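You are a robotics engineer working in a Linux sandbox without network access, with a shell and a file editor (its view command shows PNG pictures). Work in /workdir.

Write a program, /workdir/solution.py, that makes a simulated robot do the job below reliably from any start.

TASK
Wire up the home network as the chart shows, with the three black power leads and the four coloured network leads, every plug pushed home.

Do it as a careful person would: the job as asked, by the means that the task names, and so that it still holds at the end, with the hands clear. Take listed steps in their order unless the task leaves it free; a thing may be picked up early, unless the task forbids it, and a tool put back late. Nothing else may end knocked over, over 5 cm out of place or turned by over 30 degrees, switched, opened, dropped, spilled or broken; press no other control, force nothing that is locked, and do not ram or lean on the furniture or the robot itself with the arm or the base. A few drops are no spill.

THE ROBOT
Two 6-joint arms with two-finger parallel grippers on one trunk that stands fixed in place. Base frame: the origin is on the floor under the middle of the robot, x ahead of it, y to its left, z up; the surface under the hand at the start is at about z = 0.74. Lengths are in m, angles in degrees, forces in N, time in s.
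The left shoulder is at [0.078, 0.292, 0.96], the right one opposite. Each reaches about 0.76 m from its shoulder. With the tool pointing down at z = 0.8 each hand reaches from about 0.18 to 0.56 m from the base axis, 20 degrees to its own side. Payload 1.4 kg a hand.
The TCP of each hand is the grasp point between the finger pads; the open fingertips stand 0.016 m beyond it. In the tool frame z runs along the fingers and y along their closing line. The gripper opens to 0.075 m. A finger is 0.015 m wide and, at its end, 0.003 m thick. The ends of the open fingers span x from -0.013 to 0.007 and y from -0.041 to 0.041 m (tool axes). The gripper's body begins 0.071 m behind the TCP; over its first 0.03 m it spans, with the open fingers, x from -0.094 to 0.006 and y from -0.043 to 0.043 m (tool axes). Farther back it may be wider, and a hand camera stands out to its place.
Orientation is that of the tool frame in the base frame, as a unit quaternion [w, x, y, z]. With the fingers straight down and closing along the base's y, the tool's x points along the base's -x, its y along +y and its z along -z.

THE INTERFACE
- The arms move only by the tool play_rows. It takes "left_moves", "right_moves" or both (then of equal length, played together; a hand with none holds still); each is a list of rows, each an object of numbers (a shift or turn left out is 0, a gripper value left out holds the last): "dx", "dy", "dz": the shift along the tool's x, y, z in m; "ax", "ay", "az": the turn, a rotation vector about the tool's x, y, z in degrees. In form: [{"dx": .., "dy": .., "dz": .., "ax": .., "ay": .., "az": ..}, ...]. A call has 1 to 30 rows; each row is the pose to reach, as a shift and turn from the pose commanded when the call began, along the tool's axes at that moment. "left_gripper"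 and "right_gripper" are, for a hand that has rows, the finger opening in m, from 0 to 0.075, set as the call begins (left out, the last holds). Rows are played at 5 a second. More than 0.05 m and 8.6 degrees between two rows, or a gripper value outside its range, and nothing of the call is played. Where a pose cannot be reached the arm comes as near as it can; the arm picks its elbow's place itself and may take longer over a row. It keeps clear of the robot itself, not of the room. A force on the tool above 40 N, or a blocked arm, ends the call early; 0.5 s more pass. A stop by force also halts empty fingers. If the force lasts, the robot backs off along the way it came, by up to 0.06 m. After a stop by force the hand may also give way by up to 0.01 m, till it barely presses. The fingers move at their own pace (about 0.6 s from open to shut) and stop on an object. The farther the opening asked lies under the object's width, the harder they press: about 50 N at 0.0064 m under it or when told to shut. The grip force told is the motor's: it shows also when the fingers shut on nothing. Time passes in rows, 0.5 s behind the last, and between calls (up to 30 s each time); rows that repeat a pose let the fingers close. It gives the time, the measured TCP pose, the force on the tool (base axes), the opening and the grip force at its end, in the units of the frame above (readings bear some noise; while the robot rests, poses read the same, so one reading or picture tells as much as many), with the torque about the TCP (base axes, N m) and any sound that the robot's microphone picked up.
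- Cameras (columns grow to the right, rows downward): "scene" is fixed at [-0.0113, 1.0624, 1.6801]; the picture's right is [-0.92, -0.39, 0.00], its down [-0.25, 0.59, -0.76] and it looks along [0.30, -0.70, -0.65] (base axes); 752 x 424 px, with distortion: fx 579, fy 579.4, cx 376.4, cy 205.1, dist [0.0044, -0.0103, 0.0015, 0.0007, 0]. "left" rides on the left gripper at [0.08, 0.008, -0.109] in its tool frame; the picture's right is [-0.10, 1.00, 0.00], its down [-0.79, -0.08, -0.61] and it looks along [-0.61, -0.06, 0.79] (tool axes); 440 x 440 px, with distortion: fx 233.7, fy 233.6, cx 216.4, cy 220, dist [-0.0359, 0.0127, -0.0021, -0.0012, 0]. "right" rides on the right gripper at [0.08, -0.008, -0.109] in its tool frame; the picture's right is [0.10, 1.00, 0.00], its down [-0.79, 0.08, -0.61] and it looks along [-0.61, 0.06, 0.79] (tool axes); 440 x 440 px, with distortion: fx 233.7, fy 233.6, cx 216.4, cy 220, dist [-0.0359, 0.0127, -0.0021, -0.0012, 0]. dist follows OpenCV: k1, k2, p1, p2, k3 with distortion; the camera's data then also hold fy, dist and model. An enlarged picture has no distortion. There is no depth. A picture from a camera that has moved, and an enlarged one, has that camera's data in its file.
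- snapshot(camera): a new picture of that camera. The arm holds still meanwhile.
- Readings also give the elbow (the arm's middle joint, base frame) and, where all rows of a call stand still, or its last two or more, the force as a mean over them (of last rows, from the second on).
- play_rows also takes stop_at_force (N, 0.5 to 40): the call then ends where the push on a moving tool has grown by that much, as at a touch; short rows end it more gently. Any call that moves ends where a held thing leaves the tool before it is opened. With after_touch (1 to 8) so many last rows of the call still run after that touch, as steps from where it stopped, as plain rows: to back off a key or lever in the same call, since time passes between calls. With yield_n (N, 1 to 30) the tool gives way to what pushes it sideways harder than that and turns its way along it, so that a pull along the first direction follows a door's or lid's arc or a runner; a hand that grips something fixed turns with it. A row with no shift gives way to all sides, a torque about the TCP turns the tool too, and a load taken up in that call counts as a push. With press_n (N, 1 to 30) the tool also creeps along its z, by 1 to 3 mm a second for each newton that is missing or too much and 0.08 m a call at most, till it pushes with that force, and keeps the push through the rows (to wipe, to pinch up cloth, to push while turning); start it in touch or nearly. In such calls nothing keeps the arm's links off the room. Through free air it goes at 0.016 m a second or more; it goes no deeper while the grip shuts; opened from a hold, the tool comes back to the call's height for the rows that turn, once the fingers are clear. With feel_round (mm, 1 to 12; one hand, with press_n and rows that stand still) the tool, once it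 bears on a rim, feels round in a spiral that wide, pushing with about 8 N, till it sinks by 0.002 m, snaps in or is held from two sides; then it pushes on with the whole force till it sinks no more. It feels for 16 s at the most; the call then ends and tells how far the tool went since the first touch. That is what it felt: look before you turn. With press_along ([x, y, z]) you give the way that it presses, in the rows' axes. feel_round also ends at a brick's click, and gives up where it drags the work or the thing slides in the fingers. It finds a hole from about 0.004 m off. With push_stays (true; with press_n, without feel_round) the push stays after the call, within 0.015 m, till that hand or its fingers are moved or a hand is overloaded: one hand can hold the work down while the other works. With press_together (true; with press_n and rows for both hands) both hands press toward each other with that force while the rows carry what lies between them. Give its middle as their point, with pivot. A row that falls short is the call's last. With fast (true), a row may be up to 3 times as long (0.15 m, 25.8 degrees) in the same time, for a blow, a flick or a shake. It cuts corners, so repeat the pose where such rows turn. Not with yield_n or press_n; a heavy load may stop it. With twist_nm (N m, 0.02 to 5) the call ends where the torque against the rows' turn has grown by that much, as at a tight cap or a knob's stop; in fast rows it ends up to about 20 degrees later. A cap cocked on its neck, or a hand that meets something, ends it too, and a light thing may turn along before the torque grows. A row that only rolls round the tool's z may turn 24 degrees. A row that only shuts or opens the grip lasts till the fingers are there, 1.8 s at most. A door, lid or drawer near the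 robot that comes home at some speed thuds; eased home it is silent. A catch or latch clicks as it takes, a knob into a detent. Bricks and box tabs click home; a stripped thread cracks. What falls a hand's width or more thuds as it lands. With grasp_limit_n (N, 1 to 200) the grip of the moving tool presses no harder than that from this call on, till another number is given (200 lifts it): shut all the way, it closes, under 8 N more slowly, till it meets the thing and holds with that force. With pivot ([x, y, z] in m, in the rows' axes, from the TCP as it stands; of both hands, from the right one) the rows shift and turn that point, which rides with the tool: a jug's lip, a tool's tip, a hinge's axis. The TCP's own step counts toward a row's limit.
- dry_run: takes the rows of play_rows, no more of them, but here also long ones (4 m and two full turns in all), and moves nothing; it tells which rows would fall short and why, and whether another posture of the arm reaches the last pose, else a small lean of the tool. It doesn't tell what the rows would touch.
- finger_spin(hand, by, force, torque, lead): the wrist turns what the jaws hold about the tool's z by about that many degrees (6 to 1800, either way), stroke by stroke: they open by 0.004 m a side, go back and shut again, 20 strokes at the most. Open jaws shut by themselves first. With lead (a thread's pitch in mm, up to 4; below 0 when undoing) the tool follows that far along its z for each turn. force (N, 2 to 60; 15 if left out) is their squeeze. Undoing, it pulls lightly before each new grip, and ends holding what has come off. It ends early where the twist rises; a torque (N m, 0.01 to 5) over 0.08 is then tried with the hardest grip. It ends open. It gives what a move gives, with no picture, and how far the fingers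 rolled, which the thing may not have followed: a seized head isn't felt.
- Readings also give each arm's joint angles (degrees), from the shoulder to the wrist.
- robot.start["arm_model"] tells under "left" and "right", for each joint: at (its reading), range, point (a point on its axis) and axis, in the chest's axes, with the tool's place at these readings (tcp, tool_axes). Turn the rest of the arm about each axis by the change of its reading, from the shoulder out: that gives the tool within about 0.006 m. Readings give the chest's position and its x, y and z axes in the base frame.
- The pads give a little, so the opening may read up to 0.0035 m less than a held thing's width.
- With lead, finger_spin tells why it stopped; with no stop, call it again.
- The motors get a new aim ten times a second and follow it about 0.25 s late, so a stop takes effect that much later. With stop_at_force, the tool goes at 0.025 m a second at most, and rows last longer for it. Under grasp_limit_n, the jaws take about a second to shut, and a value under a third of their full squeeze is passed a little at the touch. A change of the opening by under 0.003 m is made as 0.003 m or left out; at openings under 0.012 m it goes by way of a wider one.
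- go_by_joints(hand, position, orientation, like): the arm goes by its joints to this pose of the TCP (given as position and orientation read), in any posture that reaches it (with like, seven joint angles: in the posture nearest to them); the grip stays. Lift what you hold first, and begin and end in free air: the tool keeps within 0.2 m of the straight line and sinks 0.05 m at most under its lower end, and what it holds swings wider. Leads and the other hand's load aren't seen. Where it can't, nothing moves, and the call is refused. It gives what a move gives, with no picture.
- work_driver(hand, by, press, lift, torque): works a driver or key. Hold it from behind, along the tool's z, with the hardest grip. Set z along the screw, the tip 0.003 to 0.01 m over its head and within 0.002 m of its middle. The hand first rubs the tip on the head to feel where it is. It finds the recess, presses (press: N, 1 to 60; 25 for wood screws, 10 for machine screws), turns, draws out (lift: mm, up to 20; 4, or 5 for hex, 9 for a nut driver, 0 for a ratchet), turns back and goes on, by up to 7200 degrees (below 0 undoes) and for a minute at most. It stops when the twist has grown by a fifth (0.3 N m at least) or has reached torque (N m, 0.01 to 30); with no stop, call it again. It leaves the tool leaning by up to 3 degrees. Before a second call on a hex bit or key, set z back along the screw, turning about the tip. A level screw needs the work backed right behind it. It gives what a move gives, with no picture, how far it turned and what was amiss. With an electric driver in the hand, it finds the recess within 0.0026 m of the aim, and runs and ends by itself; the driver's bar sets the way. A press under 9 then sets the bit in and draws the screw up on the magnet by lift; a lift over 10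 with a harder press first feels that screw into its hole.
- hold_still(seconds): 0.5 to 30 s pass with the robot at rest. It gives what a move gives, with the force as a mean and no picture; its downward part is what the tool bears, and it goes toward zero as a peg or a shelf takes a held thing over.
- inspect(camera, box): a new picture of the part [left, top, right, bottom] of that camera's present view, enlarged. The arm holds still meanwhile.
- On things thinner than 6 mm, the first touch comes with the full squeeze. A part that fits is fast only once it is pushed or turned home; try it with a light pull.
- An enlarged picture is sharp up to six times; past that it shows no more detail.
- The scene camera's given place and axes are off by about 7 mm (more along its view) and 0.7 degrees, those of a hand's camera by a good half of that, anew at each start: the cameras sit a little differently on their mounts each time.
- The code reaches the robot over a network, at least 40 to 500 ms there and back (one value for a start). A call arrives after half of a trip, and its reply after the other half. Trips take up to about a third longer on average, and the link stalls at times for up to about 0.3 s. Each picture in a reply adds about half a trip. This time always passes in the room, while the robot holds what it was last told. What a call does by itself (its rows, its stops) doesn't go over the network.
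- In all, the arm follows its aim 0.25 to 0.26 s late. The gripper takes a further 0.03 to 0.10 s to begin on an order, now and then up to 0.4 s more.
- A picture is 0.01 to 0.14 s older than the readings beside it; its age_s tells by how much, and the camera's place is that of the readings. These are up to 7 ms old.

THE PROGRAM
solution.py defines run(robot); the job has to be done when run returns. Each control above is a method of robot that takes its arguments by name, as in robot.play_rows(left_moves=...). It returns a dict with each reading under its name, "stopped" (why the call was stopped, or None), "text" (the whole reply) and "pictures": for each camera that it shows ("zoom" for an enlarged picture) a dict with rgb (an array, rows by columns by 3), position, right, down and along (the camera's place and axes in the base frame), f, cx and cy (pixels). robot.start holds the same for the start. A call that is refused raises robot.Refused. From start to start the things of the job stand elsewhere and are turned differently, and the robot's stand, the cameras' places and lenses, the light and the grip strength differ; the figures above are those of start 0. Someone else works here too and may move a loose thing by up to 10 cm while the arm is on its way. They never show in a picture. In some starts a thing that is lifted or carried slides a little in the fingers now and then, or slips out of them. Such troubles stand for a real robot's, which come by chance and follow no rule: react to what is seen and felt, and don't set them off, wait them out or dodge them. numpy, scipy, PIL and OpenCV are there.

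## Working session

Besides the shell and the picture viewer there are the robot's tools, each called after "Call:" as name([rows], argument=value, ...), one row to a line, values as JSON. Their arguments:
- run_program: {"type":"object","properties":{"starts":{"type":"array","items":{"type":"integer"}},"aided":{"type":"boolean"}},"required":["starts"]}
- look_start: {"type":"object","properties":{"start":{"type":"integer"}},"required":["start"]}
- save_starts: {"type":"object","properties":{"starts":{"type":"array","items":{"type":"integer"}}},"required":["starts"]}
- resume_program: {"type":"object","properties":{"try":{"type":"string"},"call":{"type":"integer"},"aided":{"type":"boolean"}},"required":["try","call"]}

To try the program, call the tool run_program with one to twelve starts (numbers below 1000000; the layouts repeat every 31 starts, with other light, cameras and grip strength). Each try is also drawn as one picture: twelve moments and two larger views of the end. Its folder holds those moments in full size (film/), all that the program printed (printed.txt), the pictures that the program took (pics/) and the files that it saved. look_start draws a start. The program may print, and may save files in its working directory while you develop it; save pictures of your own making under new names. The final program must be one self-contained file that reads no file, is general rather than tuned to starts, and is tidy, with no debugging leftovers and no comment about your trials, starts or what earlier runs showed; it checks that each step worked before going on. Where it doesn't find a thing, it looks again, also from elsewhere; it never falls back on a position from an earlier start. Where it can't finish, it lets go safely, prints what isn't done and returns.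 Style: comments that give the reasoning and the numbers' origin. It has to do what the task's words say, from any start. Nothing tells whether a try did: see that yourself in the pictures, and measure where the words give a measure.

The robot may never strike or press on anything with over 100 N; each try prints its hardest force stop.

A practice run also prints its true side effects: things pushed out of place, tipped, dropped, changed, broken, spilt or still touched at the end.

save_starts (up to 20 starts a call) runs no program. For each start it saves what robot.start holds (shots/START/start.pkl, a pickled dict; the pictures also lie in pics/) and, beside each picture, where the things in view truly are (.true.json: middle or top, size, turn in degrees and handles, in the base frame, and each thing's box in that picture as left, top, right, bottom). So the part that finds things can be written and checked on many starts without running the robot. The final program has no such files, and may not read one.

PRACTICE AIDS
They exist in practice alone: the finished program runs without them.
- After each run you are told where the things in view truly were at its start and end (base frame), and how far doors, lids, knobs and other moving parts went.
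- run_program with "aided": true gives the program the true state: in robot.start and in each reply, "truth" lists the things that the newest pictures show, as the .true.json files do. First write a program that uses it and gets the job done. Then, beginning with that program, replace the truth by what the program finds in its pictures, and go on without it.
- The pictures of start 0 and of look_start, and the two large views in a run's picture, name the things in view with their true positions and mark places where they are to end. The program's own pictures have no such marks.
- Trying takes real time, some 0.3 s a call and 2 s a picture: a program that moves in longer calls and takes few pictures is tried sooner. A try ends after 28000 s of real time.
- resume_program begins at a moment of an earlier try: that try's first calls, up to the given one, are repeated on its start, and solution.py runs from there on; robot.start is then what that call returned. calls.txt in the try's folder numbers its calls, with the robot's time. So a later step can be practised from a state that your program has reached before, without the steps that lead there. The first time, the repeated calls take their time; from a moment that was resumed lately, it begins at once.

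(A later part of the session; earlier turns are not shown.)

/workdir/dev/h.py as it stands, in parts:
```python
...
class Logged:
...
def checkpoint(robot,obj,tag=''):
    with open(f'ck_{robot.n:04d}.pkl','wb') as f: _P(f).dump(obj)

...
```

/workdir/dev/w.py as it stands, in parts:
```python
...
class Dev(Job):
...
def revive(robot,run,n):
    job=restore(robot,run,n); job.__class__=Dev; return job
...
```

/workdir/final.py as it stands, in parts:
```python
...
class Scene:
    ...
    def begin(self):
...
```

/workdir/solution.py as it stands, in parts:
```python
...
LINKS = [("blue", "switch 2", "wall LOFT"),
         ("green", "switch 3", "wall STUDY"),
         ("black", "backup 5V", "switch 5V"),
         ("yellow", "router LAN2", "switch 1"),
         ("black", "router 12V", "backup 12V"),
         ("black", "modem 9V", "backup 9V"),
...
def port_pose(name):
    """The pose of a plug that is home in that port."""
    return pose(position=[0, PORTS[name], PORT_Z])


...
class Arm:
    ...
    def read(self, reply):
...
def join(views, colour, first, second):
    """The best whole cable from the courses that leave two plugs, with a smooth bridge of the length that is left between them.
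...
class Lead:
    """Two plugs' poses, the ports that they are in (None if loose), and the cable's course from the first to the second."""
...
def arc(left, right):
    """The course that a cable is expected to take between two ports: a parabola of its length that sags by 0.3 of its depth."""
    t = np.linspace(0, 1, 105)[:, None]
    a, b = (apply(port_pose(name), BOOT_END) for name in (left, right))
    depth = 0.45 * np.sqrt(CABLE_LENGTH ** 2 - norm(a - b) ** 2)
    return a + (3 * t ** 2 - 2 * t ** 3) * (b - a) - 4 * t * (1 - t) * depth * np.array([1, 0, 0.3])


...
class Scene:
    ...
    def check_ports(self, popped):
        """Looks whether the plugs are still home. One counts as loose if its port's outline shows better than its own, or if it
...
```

```bash
cd /workdir; sed -n 640,946p src/3.py
```

```text
                    return move
        queue = self.queue()
        if not queue:
            raise Trouble("a lead wasn't found")
        for link, lead, end, place in [] if covering else self.clearings(queue):
            move = self.best_shift(lead, end, [(0, place)])
            self.note("CLEAR", link[0], link[1], round(move.cost, 2), lead.plugs[end], place, *([move.arm.side, round(move.grasp.price, 2)] if move.arm else []))  #DEV
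            if move.cost < 2 and self.cleared[link] < 4:
                self.cleared[link] += 1
                self.setbacks = 0
                return move
        link, lead = min(queue, key=lambda item: item[1] not in (covering or ready))
        return self.plan_plug(lead, *self.first_end(link, lead))


# ---------------------------------------------------------------------------------------------------------------------------------
# Doing it

STEPS, SETBACKS = 80, 12  # the job is 14 steps and a dozen for laying leads aside; it is given up after so many, or so many in vain
# A push in stages, as the plug's aim beyond home (mm) and the force. The aim runs ahead because the readings do under load.
# A network plug snaps home at about 16 N, a power plug at about 20 N.
PUSH = [(1, 12), (3, 16), (5, 20), (6, 24), (7, 28), (8, 32)]


class Job(Planner):
    """Carries the moves out, and checks each."""

    def take(self, arm, grasp):
        """Comes down on a grasp and shuts the fingers. The last 3 mm go straight down: fingertips that slide on the table jam."""
        entry, over = shifted(grasp.entry, z=3 * MM), shifted(grasp.tool, z=3 * MM)
        arm.go(shifted(entry, z=0.027), grip=grasp.gap)
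        arm.go(shifted(entry, z=0.011), gently=True)
        arm.settle(shifted(entry, z=0.011), (3, 1.5, 3), 3)
        arm.go(entry, over, step=0.008, gently=True)
        arm.settle(over, (1.5, 1.2, 3), 3)
        arm.settle(grasp.tool, (3, 2.5, 0.7), 5)
        arm.shut()
        self.note("shut", arm.gap, np.round(arm.miss(grasp.tool)[3:] / MM, 1), arm.force)  #DEV

    def let_go(self, arm):
        """Opens the fingers a little and takes them up; near the rack also back, to clear the plug's neighbours."""
        arm.grip(max(arm.gap, 0.024))
        here = arm.tool()
        back = 0.03 * (here[0, 3] > -0.06)
        arm.go(shifted(here, -back / 6, 0, 0.03), shifted(here, -back, 0, max(0.06, TRAVEL_Z - here[2, 3])))

    def carry_cable(self, move):
        arm, grasp = self.use(move.arm), move.grasp
        arm.travel(shifted(grasp.tool, z=0.05), grip=grasp.gap)
        arm.see_rack([arm.snapshot()], self.filled())
        self.take(arm, grasp)
        if not 0.5 * MM < arm.gap < 5.5 * MM:  # the cables are 3.7 and 4.6 mm thick
            raise Trouble("the fingers didn't shut on the cable")
        arm.set_down(move.path)
        self.note("laid", arm.gap)  #DEV

    def pick(self, move):
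        """Sights a plug twice on the way down, since it may have been moved, takes it and lifts it clear of the rack.
        Notes its pose in the tool's frame as the arm's held, and gives the covariance of that."""
        arm, grasp, lead, end = self.use(move.arm), move.grasp, move.lead, move.end
        black, (plug, spread) = lead.colour == "black", lying(lead.plugs[end])
        arm.travel(shifted(grasp.tool, z=0.09), grip=0.04)
        for height in (0.09, 0.035):
            if height < 0.09:
                arm.go(shifted(grasp.tool, z=height), grip=grasp.gap)
            arm.see_rack([arm.snapshot()], self.filled())
            spread = spread + doubt(2, 0.5, 0.5, 0.6, 0.6, 0.4)
            plug, spread, _, _ = self.sight(arm, lead.colour, plug, spread, height / 12, [0, -23, 23, 45] if black else [0])
            lead.plugs[end] = plug
            grasp = self.best_grasp(lead, end, move.port, [arm]).grasp
            if grasp is None:
                raise Trouble("no grasp fits the plug as it lies")
        self.note("grasp", 0, grasp.gap, grasp.slide, grasp.price)  #DEV
        self.take(arm, grasp)
        if arm.gap < 6 * MM:
            self.ghosts.append(plug)
        # The bodies are 12 and 14 mm wide, and the pads sink in by 1.2 mm. A power plug on an edge may be held across its corners.
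        by_corners = black and abs(np.sin(2 * plug_angles(plug)[2])) > 0.4 and 12 * MM < arm.gap < 15.8 * MM
        if not by_corners and abs(arm.gap - (10.8 if black else 12.8) * MM) > 1.2 * MM:
            raise Trouble("the fingers didn't shut on the plug's sides")
        # The pads centre the plug and turn it square to them.
        held = inverse(arm.tool()) @ plug
        axis = unit(held[:3, 0] * [1, 0, 1])
        held = squared(pose(np.c_[axis, axis, axis], apply(held, PLUG_MIDDLE) * [1, 0, 1] - PLUG_MIDDLE[0] * axis))
        arm.held = rolled(held, np.pi / 4 * by_corners)
        if in_mouth(plug):
            arm.go(shifted(arm.tool(), -0.025), step=0.005)
            arm.sounds.clear()
        lead.plugs[end] = shifted(plug, -0.025)
        # Up to 0.08, and towards 0.06 before the rack: away from the devices, or a little away from the robot's trunk.
        x, _, z = (arm.tool() @ held)[:3, 3]
        ahead = min(-0.06 - x, 0.01)
        arm.go(shifted(arm.tool(), max(ahead, -0.01), 0, 0.03), shifted(arm.tool(), ahead, 0, 0.08 - z))
        return doubt(1 + 9 * by_corners, 4, 1, 2.5, 0.5, 1)

    def measure(self, arm, colour, spread, y):
        """Finds anew how the plug sits in the fingers, and gives the new covariance.
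        Nose down it stands out against the table; the rack is as dark as a black plug."""
        for x, z, pitch in ((-0.13, 0.075, -0.55), (-0.1, 0.08, -0.5), (-0.16, 0.09, -0.35), (-0.06, 0.055, 0)):
            target = plug_pose(np.array([x, y, z]), 0, pitch) @ inverse(squared(arm.held))
            if arm.reaches(target):
                arm.go(target)
                picture = arm.zoom(apply(arm.tool() @ arm.held, PLUG_MIDDLE), 0.04)
                self.show("held", picture, inverse(arm.mount()) @ arm.held, colour, spread, arm.mount())  #DEV
                fitted, narrowed, share = fit_held_plug(picture, inverse(arm.mount()) @ arm.held, colour, spread)
                self.show("plug", arm, picture, colour, fitted, share)  #DEV
                if share > 0.65:
                    arm.held = arm.mount() @ fitted
                    return narrowed
        raise Trouble(f"the {colour} plug doesn't sit in the fingers as it should")

    @staticmethod
    def port_pictures(arm, colour, port):
        """A wide and an enlarged picture of the rack round a port, without the held plug, whose outline would pass for the port's."""
        pictures = [arm.snapshot(), arm.zoom(port[:3, 3], 0.075)]
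        for picture in pictures:
            picture.hide([apply(inverse(arm.mount()) @ arm.held, part) for part in plug_parts(colour)], 1.5 * MM)
        return pictures

    def tip_miss(self, arm, colour, port):
        """How far the plug's tip stands to the left of and above the port's middle. This goes by pictures of the rack alone:
        under load the arm bends in ways that its readings don't show."""
        pictures, T = self.port_pictures(arm, colour, port), arm.rack_in_camera()
        edges, about = rack_edges(self.filled()) + device_ends(arm.camera()[:3, 3]), apply(T, port[:3, 3])
        guesses = [fit_rack(pictures[0], edges, T)[0], T, T @ pose(position=[0.004, 0, 0])]
        fits = [align(pictures, edges, T, firmness(0.02, 0.003), about, (4, 3, 2.5, 2, 1.5), guess) for guess in guesses]
        fitted, _, share, _ = max(fits, key=lambda fit: fit[1])
        self.note("  seen share", round(share, 2))  #DEV
        tool = inverse(arm.mount() @ fitted) if share > 0.5 else arm.tool()
        return (apply(tool @ arm.held, [nose_length(colour), 0, 0]) - port[:3, 3])[1:]

    def push(self, arm, colour, aim, port, again=False):
        """Pushes the plug in with a growing force, and tells whether it was heard to snap home; else it is drawn out again.
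        If it stood on the port's rim, also gives its tip's miss. again means that the plug is nearly in already."""
        held, nose = squared(arm.held), nose_length(colour) / MM

        def at(x):
            return shifted(aim, x * MM) @ inverse(held)

        arm.sounds = [sound for sound in arm.sounds if "snap" not in sound]
        command, miss = arm.reading_for(arm.tool()), None
        trail = []  #DEV
        for x, force in PUSH if again else [(5 - nose, 0), (-0.4 * nose, 4), (-1, 8)] + PUSH:
            pushing = arm.loaded(at(x), held[:3, 3], force)
            arm.play([inverse(command) @ pushing] * 3)
            command, depth = pushing, (arm.tool() @ held)[0, 3]
            trail.append(np.round(((arm.tool() @ held)[:3, 3] - port[:3, 3]) / MM, 1).tolist())  #DEV
            if arm.heard("snap") or norm(arm.force) > 28:
                break
            # A plug that lags behind stands on the rim, or is only slow to slide in; it isn't pushed hard before that is clear.
            if force == 8 and depth < -3.5 * MM:
                miss = self.tip_miss(arm, colour, port)
                self.note("  tip", np.round(miss / MM, 1))  #DEV
            if force >= 16 and depth < -1.5 * MM or miss is not None and norm(miss) > 2.5 * MM:
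                break
        home = arm.heard("snap")
        self.note("push", "HOME" if home else "failed", force, trail[0], trail[2:3], trail[-1], arm.force)  #DEV
        deep = not home and not again and depth > 4 * MM
        # The push is eased off bit by bit, or the wrist would spring back and pull the plug out.
        ease = ((2, 0.6), (2, 0.3), (2, 0), (2, 0)) if home or deep else ((-2, 0.6), (-6, 0.3), (-12, 0), (-20, 0))
        arm.play([inverse(command) @ arm.loaded(at(x), held[:3, 3], share * force) for x, share in ease])
        if not deep:
            return home, miss
        # The plug went in but not home, so the fingers have met the device. The port holds it while they take it farther back.
        self.note("REGRIP")  #DEV
        arm.grip(arm.gap + 8 * MM)
        arm.go(at(-7))
        arm.settle(at(-7), (1.5, 1.5, 1.5), 3)
        arm.shut()
        if arm.gap < 6 * MM:
            raise Trouble(f"the {colour} plug fell out of the port")
        arm.held = inverse(arm.tool()) @ shifted(aim, -2 * MM) @ inverse(held) @ arm.held
        return self.push(arm, colour, aim, port, again=True)

    def insert(self, arm, colour, spread, name, y):
        """Brings the held plug before the port and pushes, six times at the most. A miss that is seen is taken off the next aim;
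        after one that isn't, and every other time, the plug is measured anew in the fingers, at y."""
        port, nose, offset, miss = port_pose(name), nose_length(colour), np.zeros(2), None
        for attempt in range(6):
            aim, afresh = shifted(port, 0, *offset), miss is None or attempt % 2 == 0
            if afresh:
                if attempt:
                    arm.go(*(shifted(aim, x) @ inverse(squared(arm.held)) for x in (-0.03, -0.055)))
                spread = self.measure(arm, colour, spread, y)
            # A plug that has slid or tipped is taken anew if the fingers wouldn't clear the device (intrusion keeps 3 mm from it),
            # or if the tool would have to lean by more than 48 degrees, where the wrist pushes unevenly.
            home = aim @ inverse(squared(arm.held))
            if intrusion(shifted(home, -2 * MM), arm.gap, rack_spots([])).any() or home[0, 2] > np.sin(np.radians(48)):
                raise Trouble(f"the {colour} plug has slid in the fingers")
            if not arm.reaches(shifted(home, 0.008)):
                break
            if afresh:
                # From 0.036 away the port itself still shows between the fingers.
                arm.go(shifted(home, -0.065, 0, 0.03), shifted(home, -0.05, 0, 0.005), shifted(home, -0.036))
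                arm.see_rack(self.port_pictures(arm, colour, port), self.filled())
            arm.go(shifted(home, -nose - 0.007))
            arm.see_rack(self.port_pictures(arm, colour, port), self.filled())
            arm.settle(shifted(home, -nose - 0.003), (1.2, 0.6, 0.6), 8)
            snapped, miss = self.push(arm, colour, aim, port)
            if snapped:
                return
            if miss is not None:
                offset = np.clip(offset - 0.8 * miss, -3 * MM, 3 * MM)
        self.refusals[arm.side, name] += 1
        raise Trouble(f"the {colour} plug won't go into {name}")

    def put_down(self, move):
        """Lays a held plug where it can be taken again; it is let go with its lowest corner 3 mm over the table."""
        arm, corners = move.arm, np.vstack(plug_parts(move.lead.colour))
        back = shifted(arm.tool(), min(0, -0.07 - arm.tool()[0, 3]))
        for _, plug in self.free_places(move.lead, move.end, move.port):
            down = shifted(plug @ HOLD, z=3 * MM - min(0, apply(plug @ HOLD @ arm.held, corners)[:, 2].min()))
            path = [back, shifted(back, z=max(0, 0.08 - back[2, 3])), shifted(down, z=0.06), shifted(down, z=0.025), down]
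            if arm.reaches(*path):
                arm.set_down(path)
                return

    def plug_in(self, move):
        lead, end, port = move.lead, move.end, move.port
        spread = self.pick(move)
        try:
            # The plug is measured where its cable is slack: within 0.15 of a partner that is home.
            anchor = lead.plugs[1 - end][1, 3] if any(lead.ports) else PORTS[port]
            self.insert(move.arm, lead.colour, spread, port, np.clip(PORTS[port], anchor - 0.15, anchor + 0.15))
        except Trouble:
            if move.arm.gap > 6 * MM:
                self.put_down(move)
            raise
        lead.plugs[end], lead.ports[end] = port_pose(port), port
        self.ghosts, self.laid, self.setbacks = [], [], 0

    def disturb(self, lead, y):
        """A lead is about to be taken towards y; the loose ones that it may drag along have to be looked at again, too."""
        low, high = lead.span()
        low, high = min(low, y - 0.06), max(high, y + 0.06)
        others = [other.span() for other in self.leads if not all(other.ports)]
        spans = [(low, high)] + [(a, b) for a, b in others if a < high and b > low]
        self.forget(min(a for a, _ in spans) - 0.02, max(b for _, b in spans) + 0.02)

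    def step(self):
        """Looks, from other places too if in doubt, and then makes one move."""
        self.survey()
        if not self.find():
            self.forget_all()
            self.survey()
            self.find()
        move = self.plan()
        self.disturb(move.lead, move.path[-1][1, 3] if move.path else PORTS[move.port])
        try:
            if move.path:
                self.carry_cable(move)
            else:
                self.plug_in(move)
        except Trouble:
            self.failures.append(move.grasp.tool[:3, 3])
            raise
        finally:
            self.let_go(move.arm)

    def undone(self):
        return [link for link in LINKS if not set(link[1:]) <= set(self.filled())]

    def work(self):
        """Goes on till all plugs are seen to be home, or till nothing has come of many steps."""
        troubled = False
        for _ in range(STEPS):
            try:
                if troubled:
                    self.forget_all()
                    self.park(self.out)
                troubled, popped = False, any(arm.heard("pop") for arm in self.arms)
                if popped or not self.undone():
                    if popped: self.note("POP")  #DEV
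                    self.check_ports(popped)
                    for arm in self.arms:
                        arm.sounds.clear()
                if not self.undone() or self.setbacks > SETBACKS:
                    return
                self.setbacks += 1
                self.survey(); self.show("checkpoint")  #DEV
                self.step()
            except Trouble as trouble:
                self.note("TROUBLE", str(trouble)[:90])  #DEV
                print("Looking afresh:", str(trouble).split(";")[0])
                troubled = True

    def finish(self):
        """Takes the working hand clear, and says how the job stands."""
        try:
            if self.out:
                self.park(self.out)
        except Trouble as trouble:
            print("The hand didn't get to its resting place:", trouble)
        for colour, left, right in self.undone():
            print(f"Not done: the {colour} lead from {left} to {right}.")
        if not self.undone():
            print("All seven leads are plugged in as the chart shows.")


def run(robot):
    job = Job(robot)
    try:
        job.begin()
        job.work()
    except Trouble as trouble:
        print("Giving up:", trouble)
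    job.finish()
```

```bash
cd /workdir; ls runs | tail -30; ls runs/040_start111 | head; cat runs/040_start111/printed.txt; grep -c . runs/040_start111/calls.txt; grep -n -i "snap\|pop" runs/040_start111/calls.txt | grep -v snapshot | cut -c1-200 | head -40
```

```text
037_start73
037_start74
037_start75
037_start76
038_start68
038_start86
039_start63
039_start71
039_start77
039_start80
039_start81
039_start82
039_start85
039_start87
039_start88
039_start89
039_start91
039_start99
040_start102
040_start111
040_start119
040_start130
040_start78
040_start79
040_start83
040_start84
040_start90
040_start92
040_start93
040_start95
calls.txt
film
film.png
pics
printed.txt
solution.py
Looking afresh: the fingers didn't shut on the cable
All seven leads are plugged in as the chart shows.
1051
```

```bash
cd /workdir; cat dev/w.py; cat dev/smoke.py; cat dev/tops.py; cat dev/line.py; cat dev/ed.py; cat build.py
```

```text
"""Development wrapper for full.py: notes, pictures, checkpoints."""
import full
from full import *
from h import Logged, checkpoint, restore, load
import pickle, time, glob, os, traceback
LIMIT=3000
np.set_printoptions(suppress=True,linewidth=200,precision=2)
class Light: pass
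def lighten(picture,camera):
    p=Picture.__new__(Picture); p.__dict__.update(rgb=picture.rgb,focal=picture.focal,centre=picture.centre,dist=picture.dist,free=picture.free.astype(np.uint8),camera=camera,reported=picture.reported); return p
full.lighten=lighten
def _get(s):
    d={k:v for k,v in s.__dict__.items() if k not in('smooth','log')}; d['free']=d['free'].astype(np.uint8); d['rgb']=cv2.imencode('.png',d['rgb'])[1]; return d
def _set(s,d):
    s.__dict__.update(d); s.rgb=cv2.imdecode(d['rgb'],1); s.free=s.free.astype(np.float32); s.smooth=cv2.GaussianBlur(s.rgb.astype(np.float32)+12,(0,0),0.7); s.log=np.log(s.smooth)
Picture.__getstate__=_get; Picture.__setstate__=_set
import zlib
View.__getstate__=lambda s:zlib.compress(pickle.dumps(s.__dict__),1)
View.__setstate__=lambda s,d:s.__dict__.update(pickle.loads(zlib.decompress(d)))
def fmt(T): return f"({T[0,3]*1e3:.0f},{T[1,3]*1e3:.0f},{T[2,3]*1e3:.0f}|{np.degrees(plug_angles(T)[0]):.0f},{np.degrees(plug_angles(T)[1]):.0f})"
def fine(T): return f"{np.round(T[:3,3]*1e3,1)}{np.round(np.degrees(plug_angles(T)),1)}"
def ortho(pics,z=0.004,res=1.0):
    X,Y=np.meshgrid(np.arange(40,-340,-res)*MM,np.arange(480,-480,-res)*MM,indexing='ij'); P=np.dstack([X,Y,0*X+z]); out=np.zeros(X.shape+(3,),np.float32); best=np.full(X.shape,1e9)
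    for p in pics:
        L=apply(inverse(p.camera),P); px=p.project(L); d=np.linalg.norm(L,axis=2)+10*~(sample(p.free.astype(np.float32),px)>0.99)
        m=d<best; out[m]=sample(p.rgb,px)[m]; best[m]=d[m]
    return (255*(out/255)**0.75).astype(np.uint8)
def px(P): return np.c_[480-np.atleast_2d(P)[:,1]*1e3,40-np.atleast_2d(P)[:,0]*1e3].round().astype(np.int32)
def overview(job):
    im=ortho([v.picture for v in job.views.values()])[...,::-1].copy()
    for l in job.leads:
        for T,port in zip(l.plugs,l.ports):
            u,v=px(apply(T,[[0,0,0],[-0.035,0,0]])); cv2.arrowedLine(im,tuple(v),tuple(u),(255,255,0) if port else (255,255,255),1)
        for q in px(l.course[::2]): im[max(q[1],0):q[1]+1,max(q[0],0):q[0]+1]=(255,0,255) if l.colour=='black' else (255,255,255)
    return im
def draw(p,edges,T):
    im=(255*(p.rgb/255)**0.7).astype(np.uint8).copy()
    for x,y in edges.seen(p,T)[0]: cv2.circle(im,(int(round(x)),int(round(y))),1,(255,255,255),-1)
    return im
class Dev(Job):
    def __init__(s,robot): s.robot=robot; super().__init__(robot)
    def note(s,*w):
        line=f'#{getattr(s.robot,"n",0)} '+' '.join(fmt(x) if isinstance(x,np.ndarray) and x.shape==(4,4) else str(x).replace('np.float64','').replace('np.float32','') for x in w)
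        open('notes.txt','a').write(line+'\n') if s.robot else print(line)
    def show(s,kind,*a):
        if s.robot is None: return
        if kind=='checkpoint' and s.robot.n>LIMIT: raise RuntimeError('too long')
        if kind=='survey': cv2.imwrite(f'top_{s.robot.n:04d}.jpg',overview(s))
        if kind in ('held','lying'): pickle.dump(a,open(f'{kind}_{s.robot.n:04d}.pkl','wb'))
        if kind=='checkpoint': checkpoint(s.robot,s)
        if kind=='plug':
            arm,z,colour,T,share=a
            cv2.imwrite(f'plug_{s.robot.n:04d}.jpg',draw(z,plug_edges(colour,z,T,6),T)[...,::-1])
            s.note('  plug',fine(arm.camera()@T),'hand',fine(HOLD@arm.mount()@T),round(share,2))
def revive(robot,run,n):
    job=restore(robot,run,n); job.__class__=Dev; return job
def run(robot,resume=None):
    robot=Logged(robot); t0=time.time()
    job=revive(robot,*resume) if resume else Dev(robot)
    try:
        if not resume: job.begin()
        job.work()
    except Exception: job.note(traceback.format_exc())
    job.finish()
    job.note('END',len(job.filled()),round(time.time()-t0),round(time.process_time())); t=open('notes.txt').read(); print('END',len(job.filled()),*[f'{k} {t.count(k)}' for k in ('TROUBLE','ENDWISE','REGRIP','POP','LOOSE','FLIP','CLEAR','laid','failed','Traceback') if k in t])
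from w import *
import sys
class Replay(Logged):
    Refused=KeyError
    def __init__(s,run,n):
        s.__dict__.update(L=load('/workdir/runs/'+run,False),n=n,run=run,worst=0); s.start=s.fix(s.L[0][2])
    def fix(s,r):
        r=dict(r); r['pictures']={c:dict(p) for c,p in (r.get('pictures') or {}).items()}
        for c,p in r['pictures'].items():
            if p['file']: p['rgb']=cv2.imread(f"/workdir/runs/{s.run}/pics/{p['file']}")[...,::-1].copy()
        return r
    def __getattr__(s,name):
        def call(**kw):
            s.n+=1; nm,kw0,r=s.L[s.n]
            assert nm==name,(s.n,nm,name)
            for k in kw:
                if k.endswith('_moves'):
                    d=np.array(list(kw[k][-1].values()))-np.array(list(kw0[k][-1].values()))
                    if np.abs(d[:3]).max()>0.002 or np.abs(d[3:]).max()>1 or len(kw[k])!=len(kw0[k]): print('  diff',s.n,np.round(d[:3]*1e3,1),np.round(d[3:],1),len(kw[k]),len(kw0[k]))
                elif kw[k]!=kw0.get(k): print('  diff',s.n,k,kw[k],kw0.get(k))
            return s.fix(r)
        return call
class Quiet(Dev):
    def note(s,*w): print(f'#{s.robot.n}',*[fmt(x) if isinstance(x,np.ndarray) and x.shape==(4,4) else x for x in w])
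    def show(s,*a): pass
def replay(run,n):
    have=sorted(int(f[-8:-4]) for f in glob.glob(f'/workdir/runs/{run}/ck_*')); n=max(x for x in have if x<=n)
    r=Replay(run,n); job=revive(r,run,n); job.__class__=Quiet; return job
if __name__=='__main__':
    job=Quiet(Replay(sys.argv[1],0)); job.begin(); job.work()
import cv2,sys,glob
sys.path.insert(0,'/workdir')
from mont import mont
# tops.py ymax ymin cols scale run:n,n,... 
a,b=480-int(sys.argv[1]),480-int(sys.argv[2]); ims=[];ls=[]
for arg in sys.argv[5:]:
    run,ns=arg.split(':'); have=sorted(int(f[-8:-4]) for f in glob.glob(f'/workdir/runs/{run}/top_*'))
    for n in map(int,ns.split(',')):
        k=max([h for h in have if h<=n] or have[:1]); ims.append(cv2.imread(f'/workdir/runs/{run}/top_{k:04d}.jpg')[:320,a:b]); ls.append(f'{run[9:]}:{k}')
mont(ims,int(sys.argv[3]),'/workdir/tmp/a.png',float(sys.argv[4]),ls)
# line.py run y a b count : survey pictures near base y between picture numbers a and b
import sys,glob,json,cv2,numpy as np
sys.path.insert(0,'/workdir'); from mont import mont
run,y,a,b,count=sys.argv[1],float(sys.argv[2]),*map(int,sys.argv[3:6]); L=[]
for f in glob.glob(f'/workdir/runs/{run}/pics/*t.json'):
    n=int(f.split('/')[-1].split('_')[0]); d=json.load(open(f))
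    if a<=n<=b and abs(d['position'][1]-y)<0.045 and d['position'][2]>0.98 and d['position'][0]<0.36: L.append((n,f[:-4]+'png'))
L.sort(); print(len(L),[n for n,_ in L]); L=[L[i] for i in np.unique(np.linspace(0,len(L)-1,count).round().astype(int))]
mont([(255*(cv2.imread(f)[::-1,::-1][130:420,20:420]/255)**0.8).astype(np.uint8) for _,f in L],4,'/workdir/tmp/a.png',0.85,[n for n,_ in L])
def sub(a,b):
    hits=[f for f in (f'/workdir/src/{k}.py' for k in (1,2,3)) if a in open(f).read()]
    assert len(hits)==1,(hits,a); s=open(hits[0]).read(); assert s.count(a)==1,(s.count(a),a); open(hits[0],'w').write(s.replace(a,b))
# python build.py -> dev/full.py (with hooks) and final.py (without)
import re
s=''.join(open(f'/workdir/src/{k}.py').read() for k in (1,2,3))
open('/workdir/dev/full.py','w').write(s)
f=''.join(l for l in s.splitlines(True) if '#DEV' not in l)
open('/workdir/final.py','w').write(f)
L=f.split('\n'); print(len(L),'lines; too long:',[(i+1,len(l)) for i,l in enumerate(L) if len(l)>135])
import ast,builtins,symtable
tree=ast.parse(f); names={n.id for n in ast.walk(tree) if isinstance(n,ast.Name) and isinstance(n.ctx,ast.Load)}|{n.attr for n in ast.walk(tree) if isinstance(n,ast.Attribute) and isinstance(n.ctx,ast.Load)}
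defs={n.name for n in ast.walk(tree) if isinstance(n,(ast.FunctionDef,ast.ClassDef))}|{n.id for n in ast.walk(tree) if isinstance(n,ast.Name) and isinstance(n.ctx,ast.Store)}|{n.attr for n in ast.walk(tree) if isinstance(n,ast.Attribute) and isinstance(n.ctx,ast.Store)}
print('unused',sorted(d for d in defs-names if not d.startswith('_')))
top=symtable.symtable(f,'f','exec'); G={x.get_name() for x in top.get_symbols() if x.is_assigned() or x.is_imported()}|set(dir(builtins))
def walk(t):
    for x in t.get_symbols():
        if x.is_global() and x.get_name() not in G: print('undefined',t.get_name(),x.get_name())
    for c in t.get_children(): walk(c)
walk(top)
```

```bash
cd /workdir; head -5 runs/040_start111/calls.txt | cut -c1-400; grep -n "heard\|snap[^s]" runs/040_start111/calls.txt | cut -c1-250| head -30; ls runs/040_start111/pics | wc -l; ls runs/040_start111/film; cat dev/h.py
```

```text
1 2.3 s play_rows
2 5.6 s play_rows
3 8.1 s play_rows
4 8.3 s snapshot
5 12.2 s play_rows
714
00_0s.png
01_52s.png
02_90s.png
03_152s.png
04_248s.png
05_386s.png
06_536s.png
07_735s.png
08_915s.png
09_1134s.png
10_1325s.png
11_1586s.png
"""Development harness: logs every call, simple absolute moves."""
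import numpy as np, time, os, sys, pickle, json, cv2
from scipy.spatial.transform import Rotation as Rot
def q2R(q): return Rot.from_quat([q[1],q[2],q[3],q[0]]).as_matrix()
DOWN=np.diag([-1.,1.,-1.])
def toolR(yaw,pitch=0.,roll=0.):
    return Rot.from_euler('ZXY',[yaw,roll,-pitch],degrees=True).as_matrix()@DOWN
class Logged:
    def __init__(s,robot):
        s._r=robot; s.Refused=robot.Refused; s.start=robot.start; s._f=open('log.pkl','wb'); s._seen=set(os.listdir('pics')) if os.path.isdir('pics') else set(); s.n=0
        s._dump('start',{},robot.start,sorted(s._seen))
    def _dump(s,name,kw,r,files):
        r=dict(r)
        if r.get('pictures'):
            P={}
            for c,p in r['pictures'].items():
                p={k:v for k,v in p.items() if k!='rgb'}
                f=[x for x in files if x.endswith(c+'.png')]
                p['file']=f[-1] if f else None
                P[c]=p
            r['pictures']=P
        pickle.dump((name,kw,r),s._f); s._f.flush()
    def __getattr__(s,name):
        def call(**kw):
            try: r=getattr(s._r,name)(**kw)
            except s.Refused as e:
                s._dump(name,kw,{'refused':str(e)},[]); raise
            s.n+=1
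            now=set(os.listdir('pics')); new=sorted(now-s._seen); s._seen=now
            s._dump(name,kw,r,new); return r
        return call
def load(run,rgb=True):
    L=[]
    with open(f'{run}/log.pkl','rb') as f:
        while True:
            try: L.append(pickle.load(f))
            except EOFError: break
    if rgb:
        for n,kw,r in L:
            for c,p in (r.get('pictures') or {}).items():
                if p['file']: p['rgb']=cv2.imread(f"{run}/pics/{p['file']}")[...,::-1].copy()
    return L
class Arms:
    def __init__(s,robot):
        s.r=robot; st=robot.start; s.last=st
        s.cmd={h:(np.array(st[h+'_position']),q2R(st[h+'_orientation'])) for h in ('left','right')}
    def move(s,h,p,R=None,step=0.03,hold=0,show=True,**kw):
        p0,R0=s.cmd[h]
        if R is None: R=R0
        d=R0.T@(np.array(p)-p0); rv=Rot.from_matrix(R0.T@R).as_rotvec(degrees=True)
        n=int(max(np.ceil(np.linalg.norm(d)/step),np.ceil(np.linalg.norm(rv)/7),1))
        rows=[dict(zip(('dx','dy','dz','ax','ay','az'),map(float,np.r_[d,rv]*(k+1)/n))) for k in range(n)]
        rows+=[rows[-1]]*hold
        if 'grip' in kw: kw[h+'_gripper']=kw.pop('grip')
        r=s.r.play_rows(**{h+'_moves':rows},**kw); s.last=r
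        s.cmd[h]=(np.array(p,float),R)
        if show: s.show(h,r,'move')
        return r
    def show(s,h,r,tag=''):
        p,R=s.cmd[h]
        e=np.array(r[h+'_position'])-p; er=Rot.from_matrix(q2R(r[h+'_orientation'])@R.T).as_rotvec(degrees=True)
        extra=[l for l in r['text'].split('\n') if not l.startswith(('left_','right_','clock','chest')) and 'joints allow' not in l]
        print(f"#{getattr(s.r,'n','')} t{r['clock']} {tag} {h} cmd {np.round(p,4)} err {np.round(e*1e3,1)} {np.round(er,1)} F {r[h+'_force']} gap {r[h+'_finger_gap']} {r[h+'_finger_force']} {r['stopped']} {extra}")
class _P(pickle.Pickler):
    def persistent_id(s,o): return 'robot' if isinstance(o,Logged) else None
def checkpoint(robot,obj,tag=''):
    with open(f'ck_{robot.n:04d}.pkl','wb') as f: _P(f).dump(obj)

def restore(robot,run,n):
    class U(pickle.Unpickler):
        def persistent_load(s,i): return robot
    if robot is not None: robot.n=n
    return U(open(f'/workdir/runs/{run}/ck_{n:04d}.pkl','rb')).load()
```

```bash
cd /workdir; cat > dev/e20.py <<'E'
from w import *
def run(robot):
    robot=Logged(robot); job=Dev(robot); job.begin(); checkpoint(robot,job); print('calibrated',robot.n)
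E
echo 'import sys; sys.path.insert(0,"/workdir/dev"); from e20 import run' > solution.py; tail -3 runs/040_start111/calls.txt; tail -3 runs/040_start119/calls.txt
```

```text
1049 1582.2 s snapshot
1050 1582.5 s inspect
1051 1586.0 s play_rows
4169 7131.4 s play_rows
4170 7133.1 s play_rows
4171 7138.2 s play_rows
```

Call:
run_program(starts=[111,119])

```text
start 111: the program ran to its end; ended at 68 s after 47 calls; force stops 0; side effects: none; picture: runs/041_start111/film.png
truly, at the start (base frame, m): network lead middle [0.321, 0.236, 0.743]; network plug middle [0.422, 0.273, 0.746], turned -85.0 degrees; network plug middle [0.428, 0.219, 0.746], turned -85.0 degrees; power lead middle [0.319, 0.142, 0.743]; power plug middle [0.425, 0.158, 0.746], turned -96.0 degrees; power plug middle [0.419, 0.105, 0.746], turned -96.0 degrees; power lead middle [0.354, 0.016, 0.743]; power plug middle [0.458, 0.044, 0.746], turned -90.0 degrees; power plug middle [0.458, -0.011, 0.746], turned -90.0 degrees; network lead middle [0.295, 0.001, 0.745]; network plug middle [0.399, 0.033, 0.746], turned -87.0 degrees; network plug middle [0.4, -0.021, 0.746], turned -87.0 degrees; power lead middle [0.266, -0.127, 0.743]; power plug middle [0.353, -0.066, 0.746], turned -70.0 degrees; power plug middle [0.372, -0.117, 0.746], turned -70.0 degrees; network lead middle [0.273, -0.302, 0.743]
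truly, at the end (base frame, m): network lead middle [0.321, 0.236, 0.743]; power lead middle [0.319, 0.142, 0.743]; power plug middle [0.425, 0.158, 0.746], turned -96.0 degrees; power plug middle [0.419, 0.105, 0.746], turned -96.0 degrees; power lead middle [0.354, 0.016, 0.743]; power plug middle [0.458, 0.044, 0.746], turned -90.0 degrees; power plug middle [0.458, -0.011, 0.746], turned -90.0 degrees; network lead middle [0.295, 0.001, 0.745]; network plug middle [0.399, 0.033, 0.746], turned -87.0 degrees; network plug middle [0.4, -0.021, 0.746], turned -87.0 degrees; power lead middle [0.266, -0.127, 0.743]; power plug middle [0.353, -0.066, 0.746], turned -70.0 degrees; power plug middle [0.372, -0.117, 0.746], turned -70.0 degrees; network lead middle [0.273, -0.302, 0.743]; network plug middle [0.369, -0.253, 0.746], turned -78.0 degrees; network plug middle [0.381, -0.304, 0.746], turned -77.0 degrees
calibrated 47

start 119: the program ran to its end; ended at 71 s after 47 calls; force stops 0; side effects: none; picture: runs/041_start119/film.png
truly, at the start (base frame, m): network lead middle [0.25, 0.21, 0.743]; network plug middle [0.353, 0.242, 0.746], turned -88.0 degrees; network plug middle [0.356, 0.188, 0.746], turned -88.0 degrees; power lead middle [0.344, 0.246, 0.746]; power plug middle [0.446, 0.254, 0.746], turned -117.0 degrees; power plug middle [0.421, 0.206, 0.746], turned -117.0 degrees; power lead middle [0.315, 0.117, 0.743]; power plug middle [0.41, 0.166, 0.746], turned -77.0 degrees; power plug middle [0.422, 0.113, 0.746], turned -77.0 degrees; network lead middle [0.328, 0.008, 0.743]; network plug middle [0.433, 0.034, 0.746], turned -90.0 degrees; network plug middle [0.433, -0.02, 0.746], turned -90.0 degrees;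 power lead middle [0.308, -0.081, 0.743]; power plug middle [0.411, -0.05, 0.746], turned -88.0 degrees; power plug middle [0.413, -0.104, 0.746], turned -88.0 degrees; network lead middle [0.315, -0.158, 0.743]
truly, at the end (base frame, m): network lead middle [0.25, 0.21, 0.743]; network plug middle [0.353, 0.242, 0.746], turned -88.0 degrees; network plug middle [0.356, 0.188, 0.746], turned -88.0 degrees; power lead middle [0.344, 0.246, 0.746]; power lead middle [0.315, 0.117, 0.743]; power plug middle [0.41, 0.166, 0.746], turned -77.0 degrees; power plug middle [0.422, 0.113, 0.746], turned -77.0 degrees; network lead middle [0.328, 0.008, 0.743]; network plug middle [0.433, 0.034, 0.746], turned -90.0 degrees; network plug middle [0.433, -0.02, 0.746], turned -90.0 degrees; power lead middle [0.308, -0.081, 0.743]; power plug middle [0.411, -0.05, 0.746], turned -88.0 degrees; power plug middle [0.413, -0.104, 0.746], turned -88.0 degrees; network lead middle [0.315, -0.158, 0.743]; network plug middle [0.425, -0.142, 0.746], turned -95.0 degrees; network plug middle [0.414, -0.195, 0.746], turned -96.0 degrees
calibrated 47
```

```bash
cd /workdir; cat > dev/e21.py <<'E'
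from w import *
def wake(robot,cal,done):
    robot=Logged(robot); job=revive(robot,cal,47); robot.n=0
    for arm in job.arms:
        arm.read(robot.start)
    job.leads=[Lead(c,(port_pose(a),port_pose(b)),(a,b),arc(a,b)) for c,a,b in done]
    return job
def run(robot):
    job=wake(robot,'041_start111',LINKS); job.out=job.arms[0]
    job.check_ports(False); checkpoint(job.robot,job)
    print(''.join(l for l in open('notes.txt') if 'port' in l))
E
echo 'import sys; sys.path.insert(0,"/workdir/dev"); from e21 import run' > solution.py
```

```text
(no output)
```

Call:
resume_program(try="040_start111", call=1051)

```text
start 111: the program crashed; ended at 1589 s after 1 calls; force stops 0; side effects: none; picture: runs/042_start111/film.png
truly, at the start (base frame, m): network lead middle [0.321, 0.236, 0.743]; network plug middle [0.422, 0.273, 0.746], turned -85.0 degrees; network plug middle [0.428, 0.219, 0.746], turned -85.0 degrees; power lead middle [0.319, 0.142, 0.743]; power plug middle [0.425, 0.158, 0.746], turned -96.0 degrees; power plug middle [0.419, 0.105, 0.746], turned -96.0 degrees; power lead middle [0.354, 0.016, 0.743]; power plug middle [0.458, 0.044, 0.746], turned -90.0 degrees; power plug middle [0.458, -0.011, 0.746], turned -90.0 degrees; network lead middle [0.295, 0.001, 0.745]; network plug middle [0.399, 0.033, 0.746], turned -87.0 degrees; network plug middle [0.4, -0.021, 0.746], turned -87.0 degrees; power lead middle [0.266, -0.127, 0.743]; power plug middle [0.353, -0.066, 0.746], turned -70.0 degrees; power plug middle [0.372, -0.117, 0.746], turned -70.0 degrees; network lead middle [0.273, -0.302, 0.743]
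truly, at the end (base frame, m): network lead middle [0.399, 0.171, 0.77]; network plug middle [0.497, 0.242, 0.785], turned -90.0 degrees; network plug middle [0.496, 0.101, 0.785], turned -91.0 degrees; power lead middle [0.416, 0.082, 0.772]; power plug middle [0.494, 0.202, 0.785], turned -90.0 degrees; power plug middle [0.495, -0.036, 0.785], turned -91.0 degrees; power lead middle [0.429, 0.021, 0.761]; power plug middle [0.495, 0.141, 0.785], turned -90.0 degrees; power plug middle [0.493, -0.074, 0.786], turned -90.0 degrees; network lead middle [0.412, -0.095, 0.772]; network plug middle [0.496, 0.018, 0.785], turned -88.0 degrees; network plug middle [0.496, -0.207, 0.785], turned -91.0 degrees; power lead middle [0.395, -0.144, 0.764]; power plug middle [0.495, -0.112, 0.785], turned -90.0 degrees; power plug middle [0.495, -0.169, 0.785], turned -89.0 degrees; network lead middle [0.397, -0.312, 0.77]
Traceback (most recent call last):
  File "/workdir/dev/e21.py", line 10, in run
    job.check_ports(False); checkpoint(job.robot,job)
    ~~~~~~~~~~~~~~~^^^^^^^
  File "/workdir/dev/full.py", line 1527, in check_ports
    arm = self.place_camera([tool_pose([-0.05, PORTS[name], 0.14], 0, lean) for lean in (25, 35)])
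  File "/workdir/dev/full.py", line 1415, in place_camera
    self.use(arm).travel(target, grip=0.075)
    ~~~~~~~~~~~~~~~~~~~~^^^^^^^^^^^^^^^^^^^^
  File "/workdir/dev/full.py", line 849, in travel
    self.go(start, *next((way for way in ways if self.reaches(*way)), []), end, target, **options)
    ~~~~~~~^^^^^^^^^^^^^^^^^^^^^^^^^^^^^^^^^^^^^^^^^^^^^^^^^^^^^^^^^^^^^^^^^^^^^^^^^^^^^^^^^^^^^^^
  File "/workdir/dev/full.py", line 837, in go
    self.play(goals + goals[-1:], **options)
    ~~~~~~~~~^^^^^^^^^^^^^^^^^^^^^^^^^^^^^^^
  File "/workdir/dev/full.py", line 821, in play
    reply = self.ask(self.robot.play_rows, **options)
  File "/workdir/dev/full.py", line 737, in ask
    reply = control(**arguments)
  File "/workdir/dev/h.py", line 29, in call
    now=set(os.listdir('pics')); new=sorted(now-s._seen); s._seen=now
            ~~~~~~~~~~^^^^^^^^
FileNotFoundError: [Errno 2] No such file or directory: 'pics'
```

```bash
cd /workdir; sed -i "s/s._r=robot; s.Refused=robot.Refused;/os.makedirs('pics',exist_ok=True); s._r=robot; s.Refused=robot.Refused;/" dev/h.py
```

```text
(no output)
```

Call:
resume_program(try="040_start111", call=1051)

```text
start 111: the program ran to its end; ended at 1637 s after 43 calls; force stops 0; side effects: none; picture: runs/043_start111/film.png
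truly, at the start (base frame, m): network lead middle [0.321, 0.236, 0.743]; network plug middle [0.422, 0.273, 0.746], turned -85.0 degrees; network plug middle [0.428, 0.219, 0.746], turned -85.0 degrees; power lead middle [0.319, 0.142, 0.743]; power plug middle [0.425, 0.158, 0.746], turned -96.0 degrees; power plug middle [0.419, 0.105, 0.746], turned -96.0 degrees; power lead middle [0.354, 0.016, 0.743]; power plug middle [0.458, 0.044, 0.746], turned -90.0 degrees; power plug middle [0.458, -0.011, 0.746], turned -90.0 degrees; network lead middle [0.295, 0.001, 0.745]; network plug middle [0.399, 0.033, 0.746], turned -87.0 degrees; network plug middle [0.4, -0.021, 0.746], turned -87.0 degrees; power lead middle [0.266, -0.127, 0.743]; power plug middle [0.353, -0.066, 0.746], turned -70.0 degrees; power plug middle [0.372, -0.117, 0.746], turned -70.0 degrees; network lead middle [0.273, -0.302, 0.743]
truly, at the end (base frame, m): network lead middle [0.399, 0.171, 0.77]; network plug middle [0.497, 0.242, 0.785], turned -90.0 degrees; network plug middle [0.496, 0.101, 0.785], turned -91.0 degrees; power lead middle [0.416, 0.082, 0.772]; power plug middle [0.494, 0.202, 0.785], turned -90.0 degrees; power plug middle [0.495, -0.036, 0.785], turned -91.0 degrees; power lead middle [0.429, 0.021, 0.761]; power plug middle [0.495, 0.141, 0.785], turned -90.0 degrees; power plug middle [0.493, -0.074, 0.786], turned -90.0 degrees; network lead middle [0.412, -0.095, 0.772]; network plug middle [0.496, 0.018, 0.785], turned -88.0 degrees; network plug middle [0.496, -0.207, 0.785], turned -91.0 degrees; power lead middle [0.395, -0.144, 0.764]; power plug middle [0.495, -0.112, 0.785], turned -90.0 degrees; power plug middle [0.495, -0.169, 0.785], turned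 -89.0 degrees; network lead middle [0.397, -0.312, 0.77]
#3 port modem LAN [ 1.2  0.  -0. ] 0.86 empty 0.43
#6 port modem 9V [ 0.2  0.1 -0. ] 0.91 empty 0.46
#9 port router 12V [-1.5 -0.5 -0. ] 0.48 empty 0.28
#12 port router WAN [0.6 0.3 0. ] 0.86 empty 0.29
#15 port router LAN2 [ 0.1 -0.6  0. ] 0.86 empty 0.27
#18 port backup 9V [ 0.5  0.2 -0.1] 0.88 empty 0.26
#22 port backup 12V [ 0.   0.2 -0.2] 0.68 empty 0.34
#25 port backup 5V [ 0.6  0.6 -0.1] 0.64 empty 0.3
#28 port switch 5V [0.9 0.2 0. ] 0.47 empty 0.22
#31 port switch 1 [0.  0.5 0. ] 0.83 empty 0.22
#34 port switch 2 [-0.3 -0.3 -0.2] 0.85 empty 0.32
#37 port switch 3 [ 0.1 -0.4 -0.1] 0.84 empty 0.36
#40 port wall STUDY [ 0.7  2.1 -0.1] 0.83 empty 0.21
#43 port wall LOFT [-0.2  1.  -0.1] 0.88 empty 0.43
```

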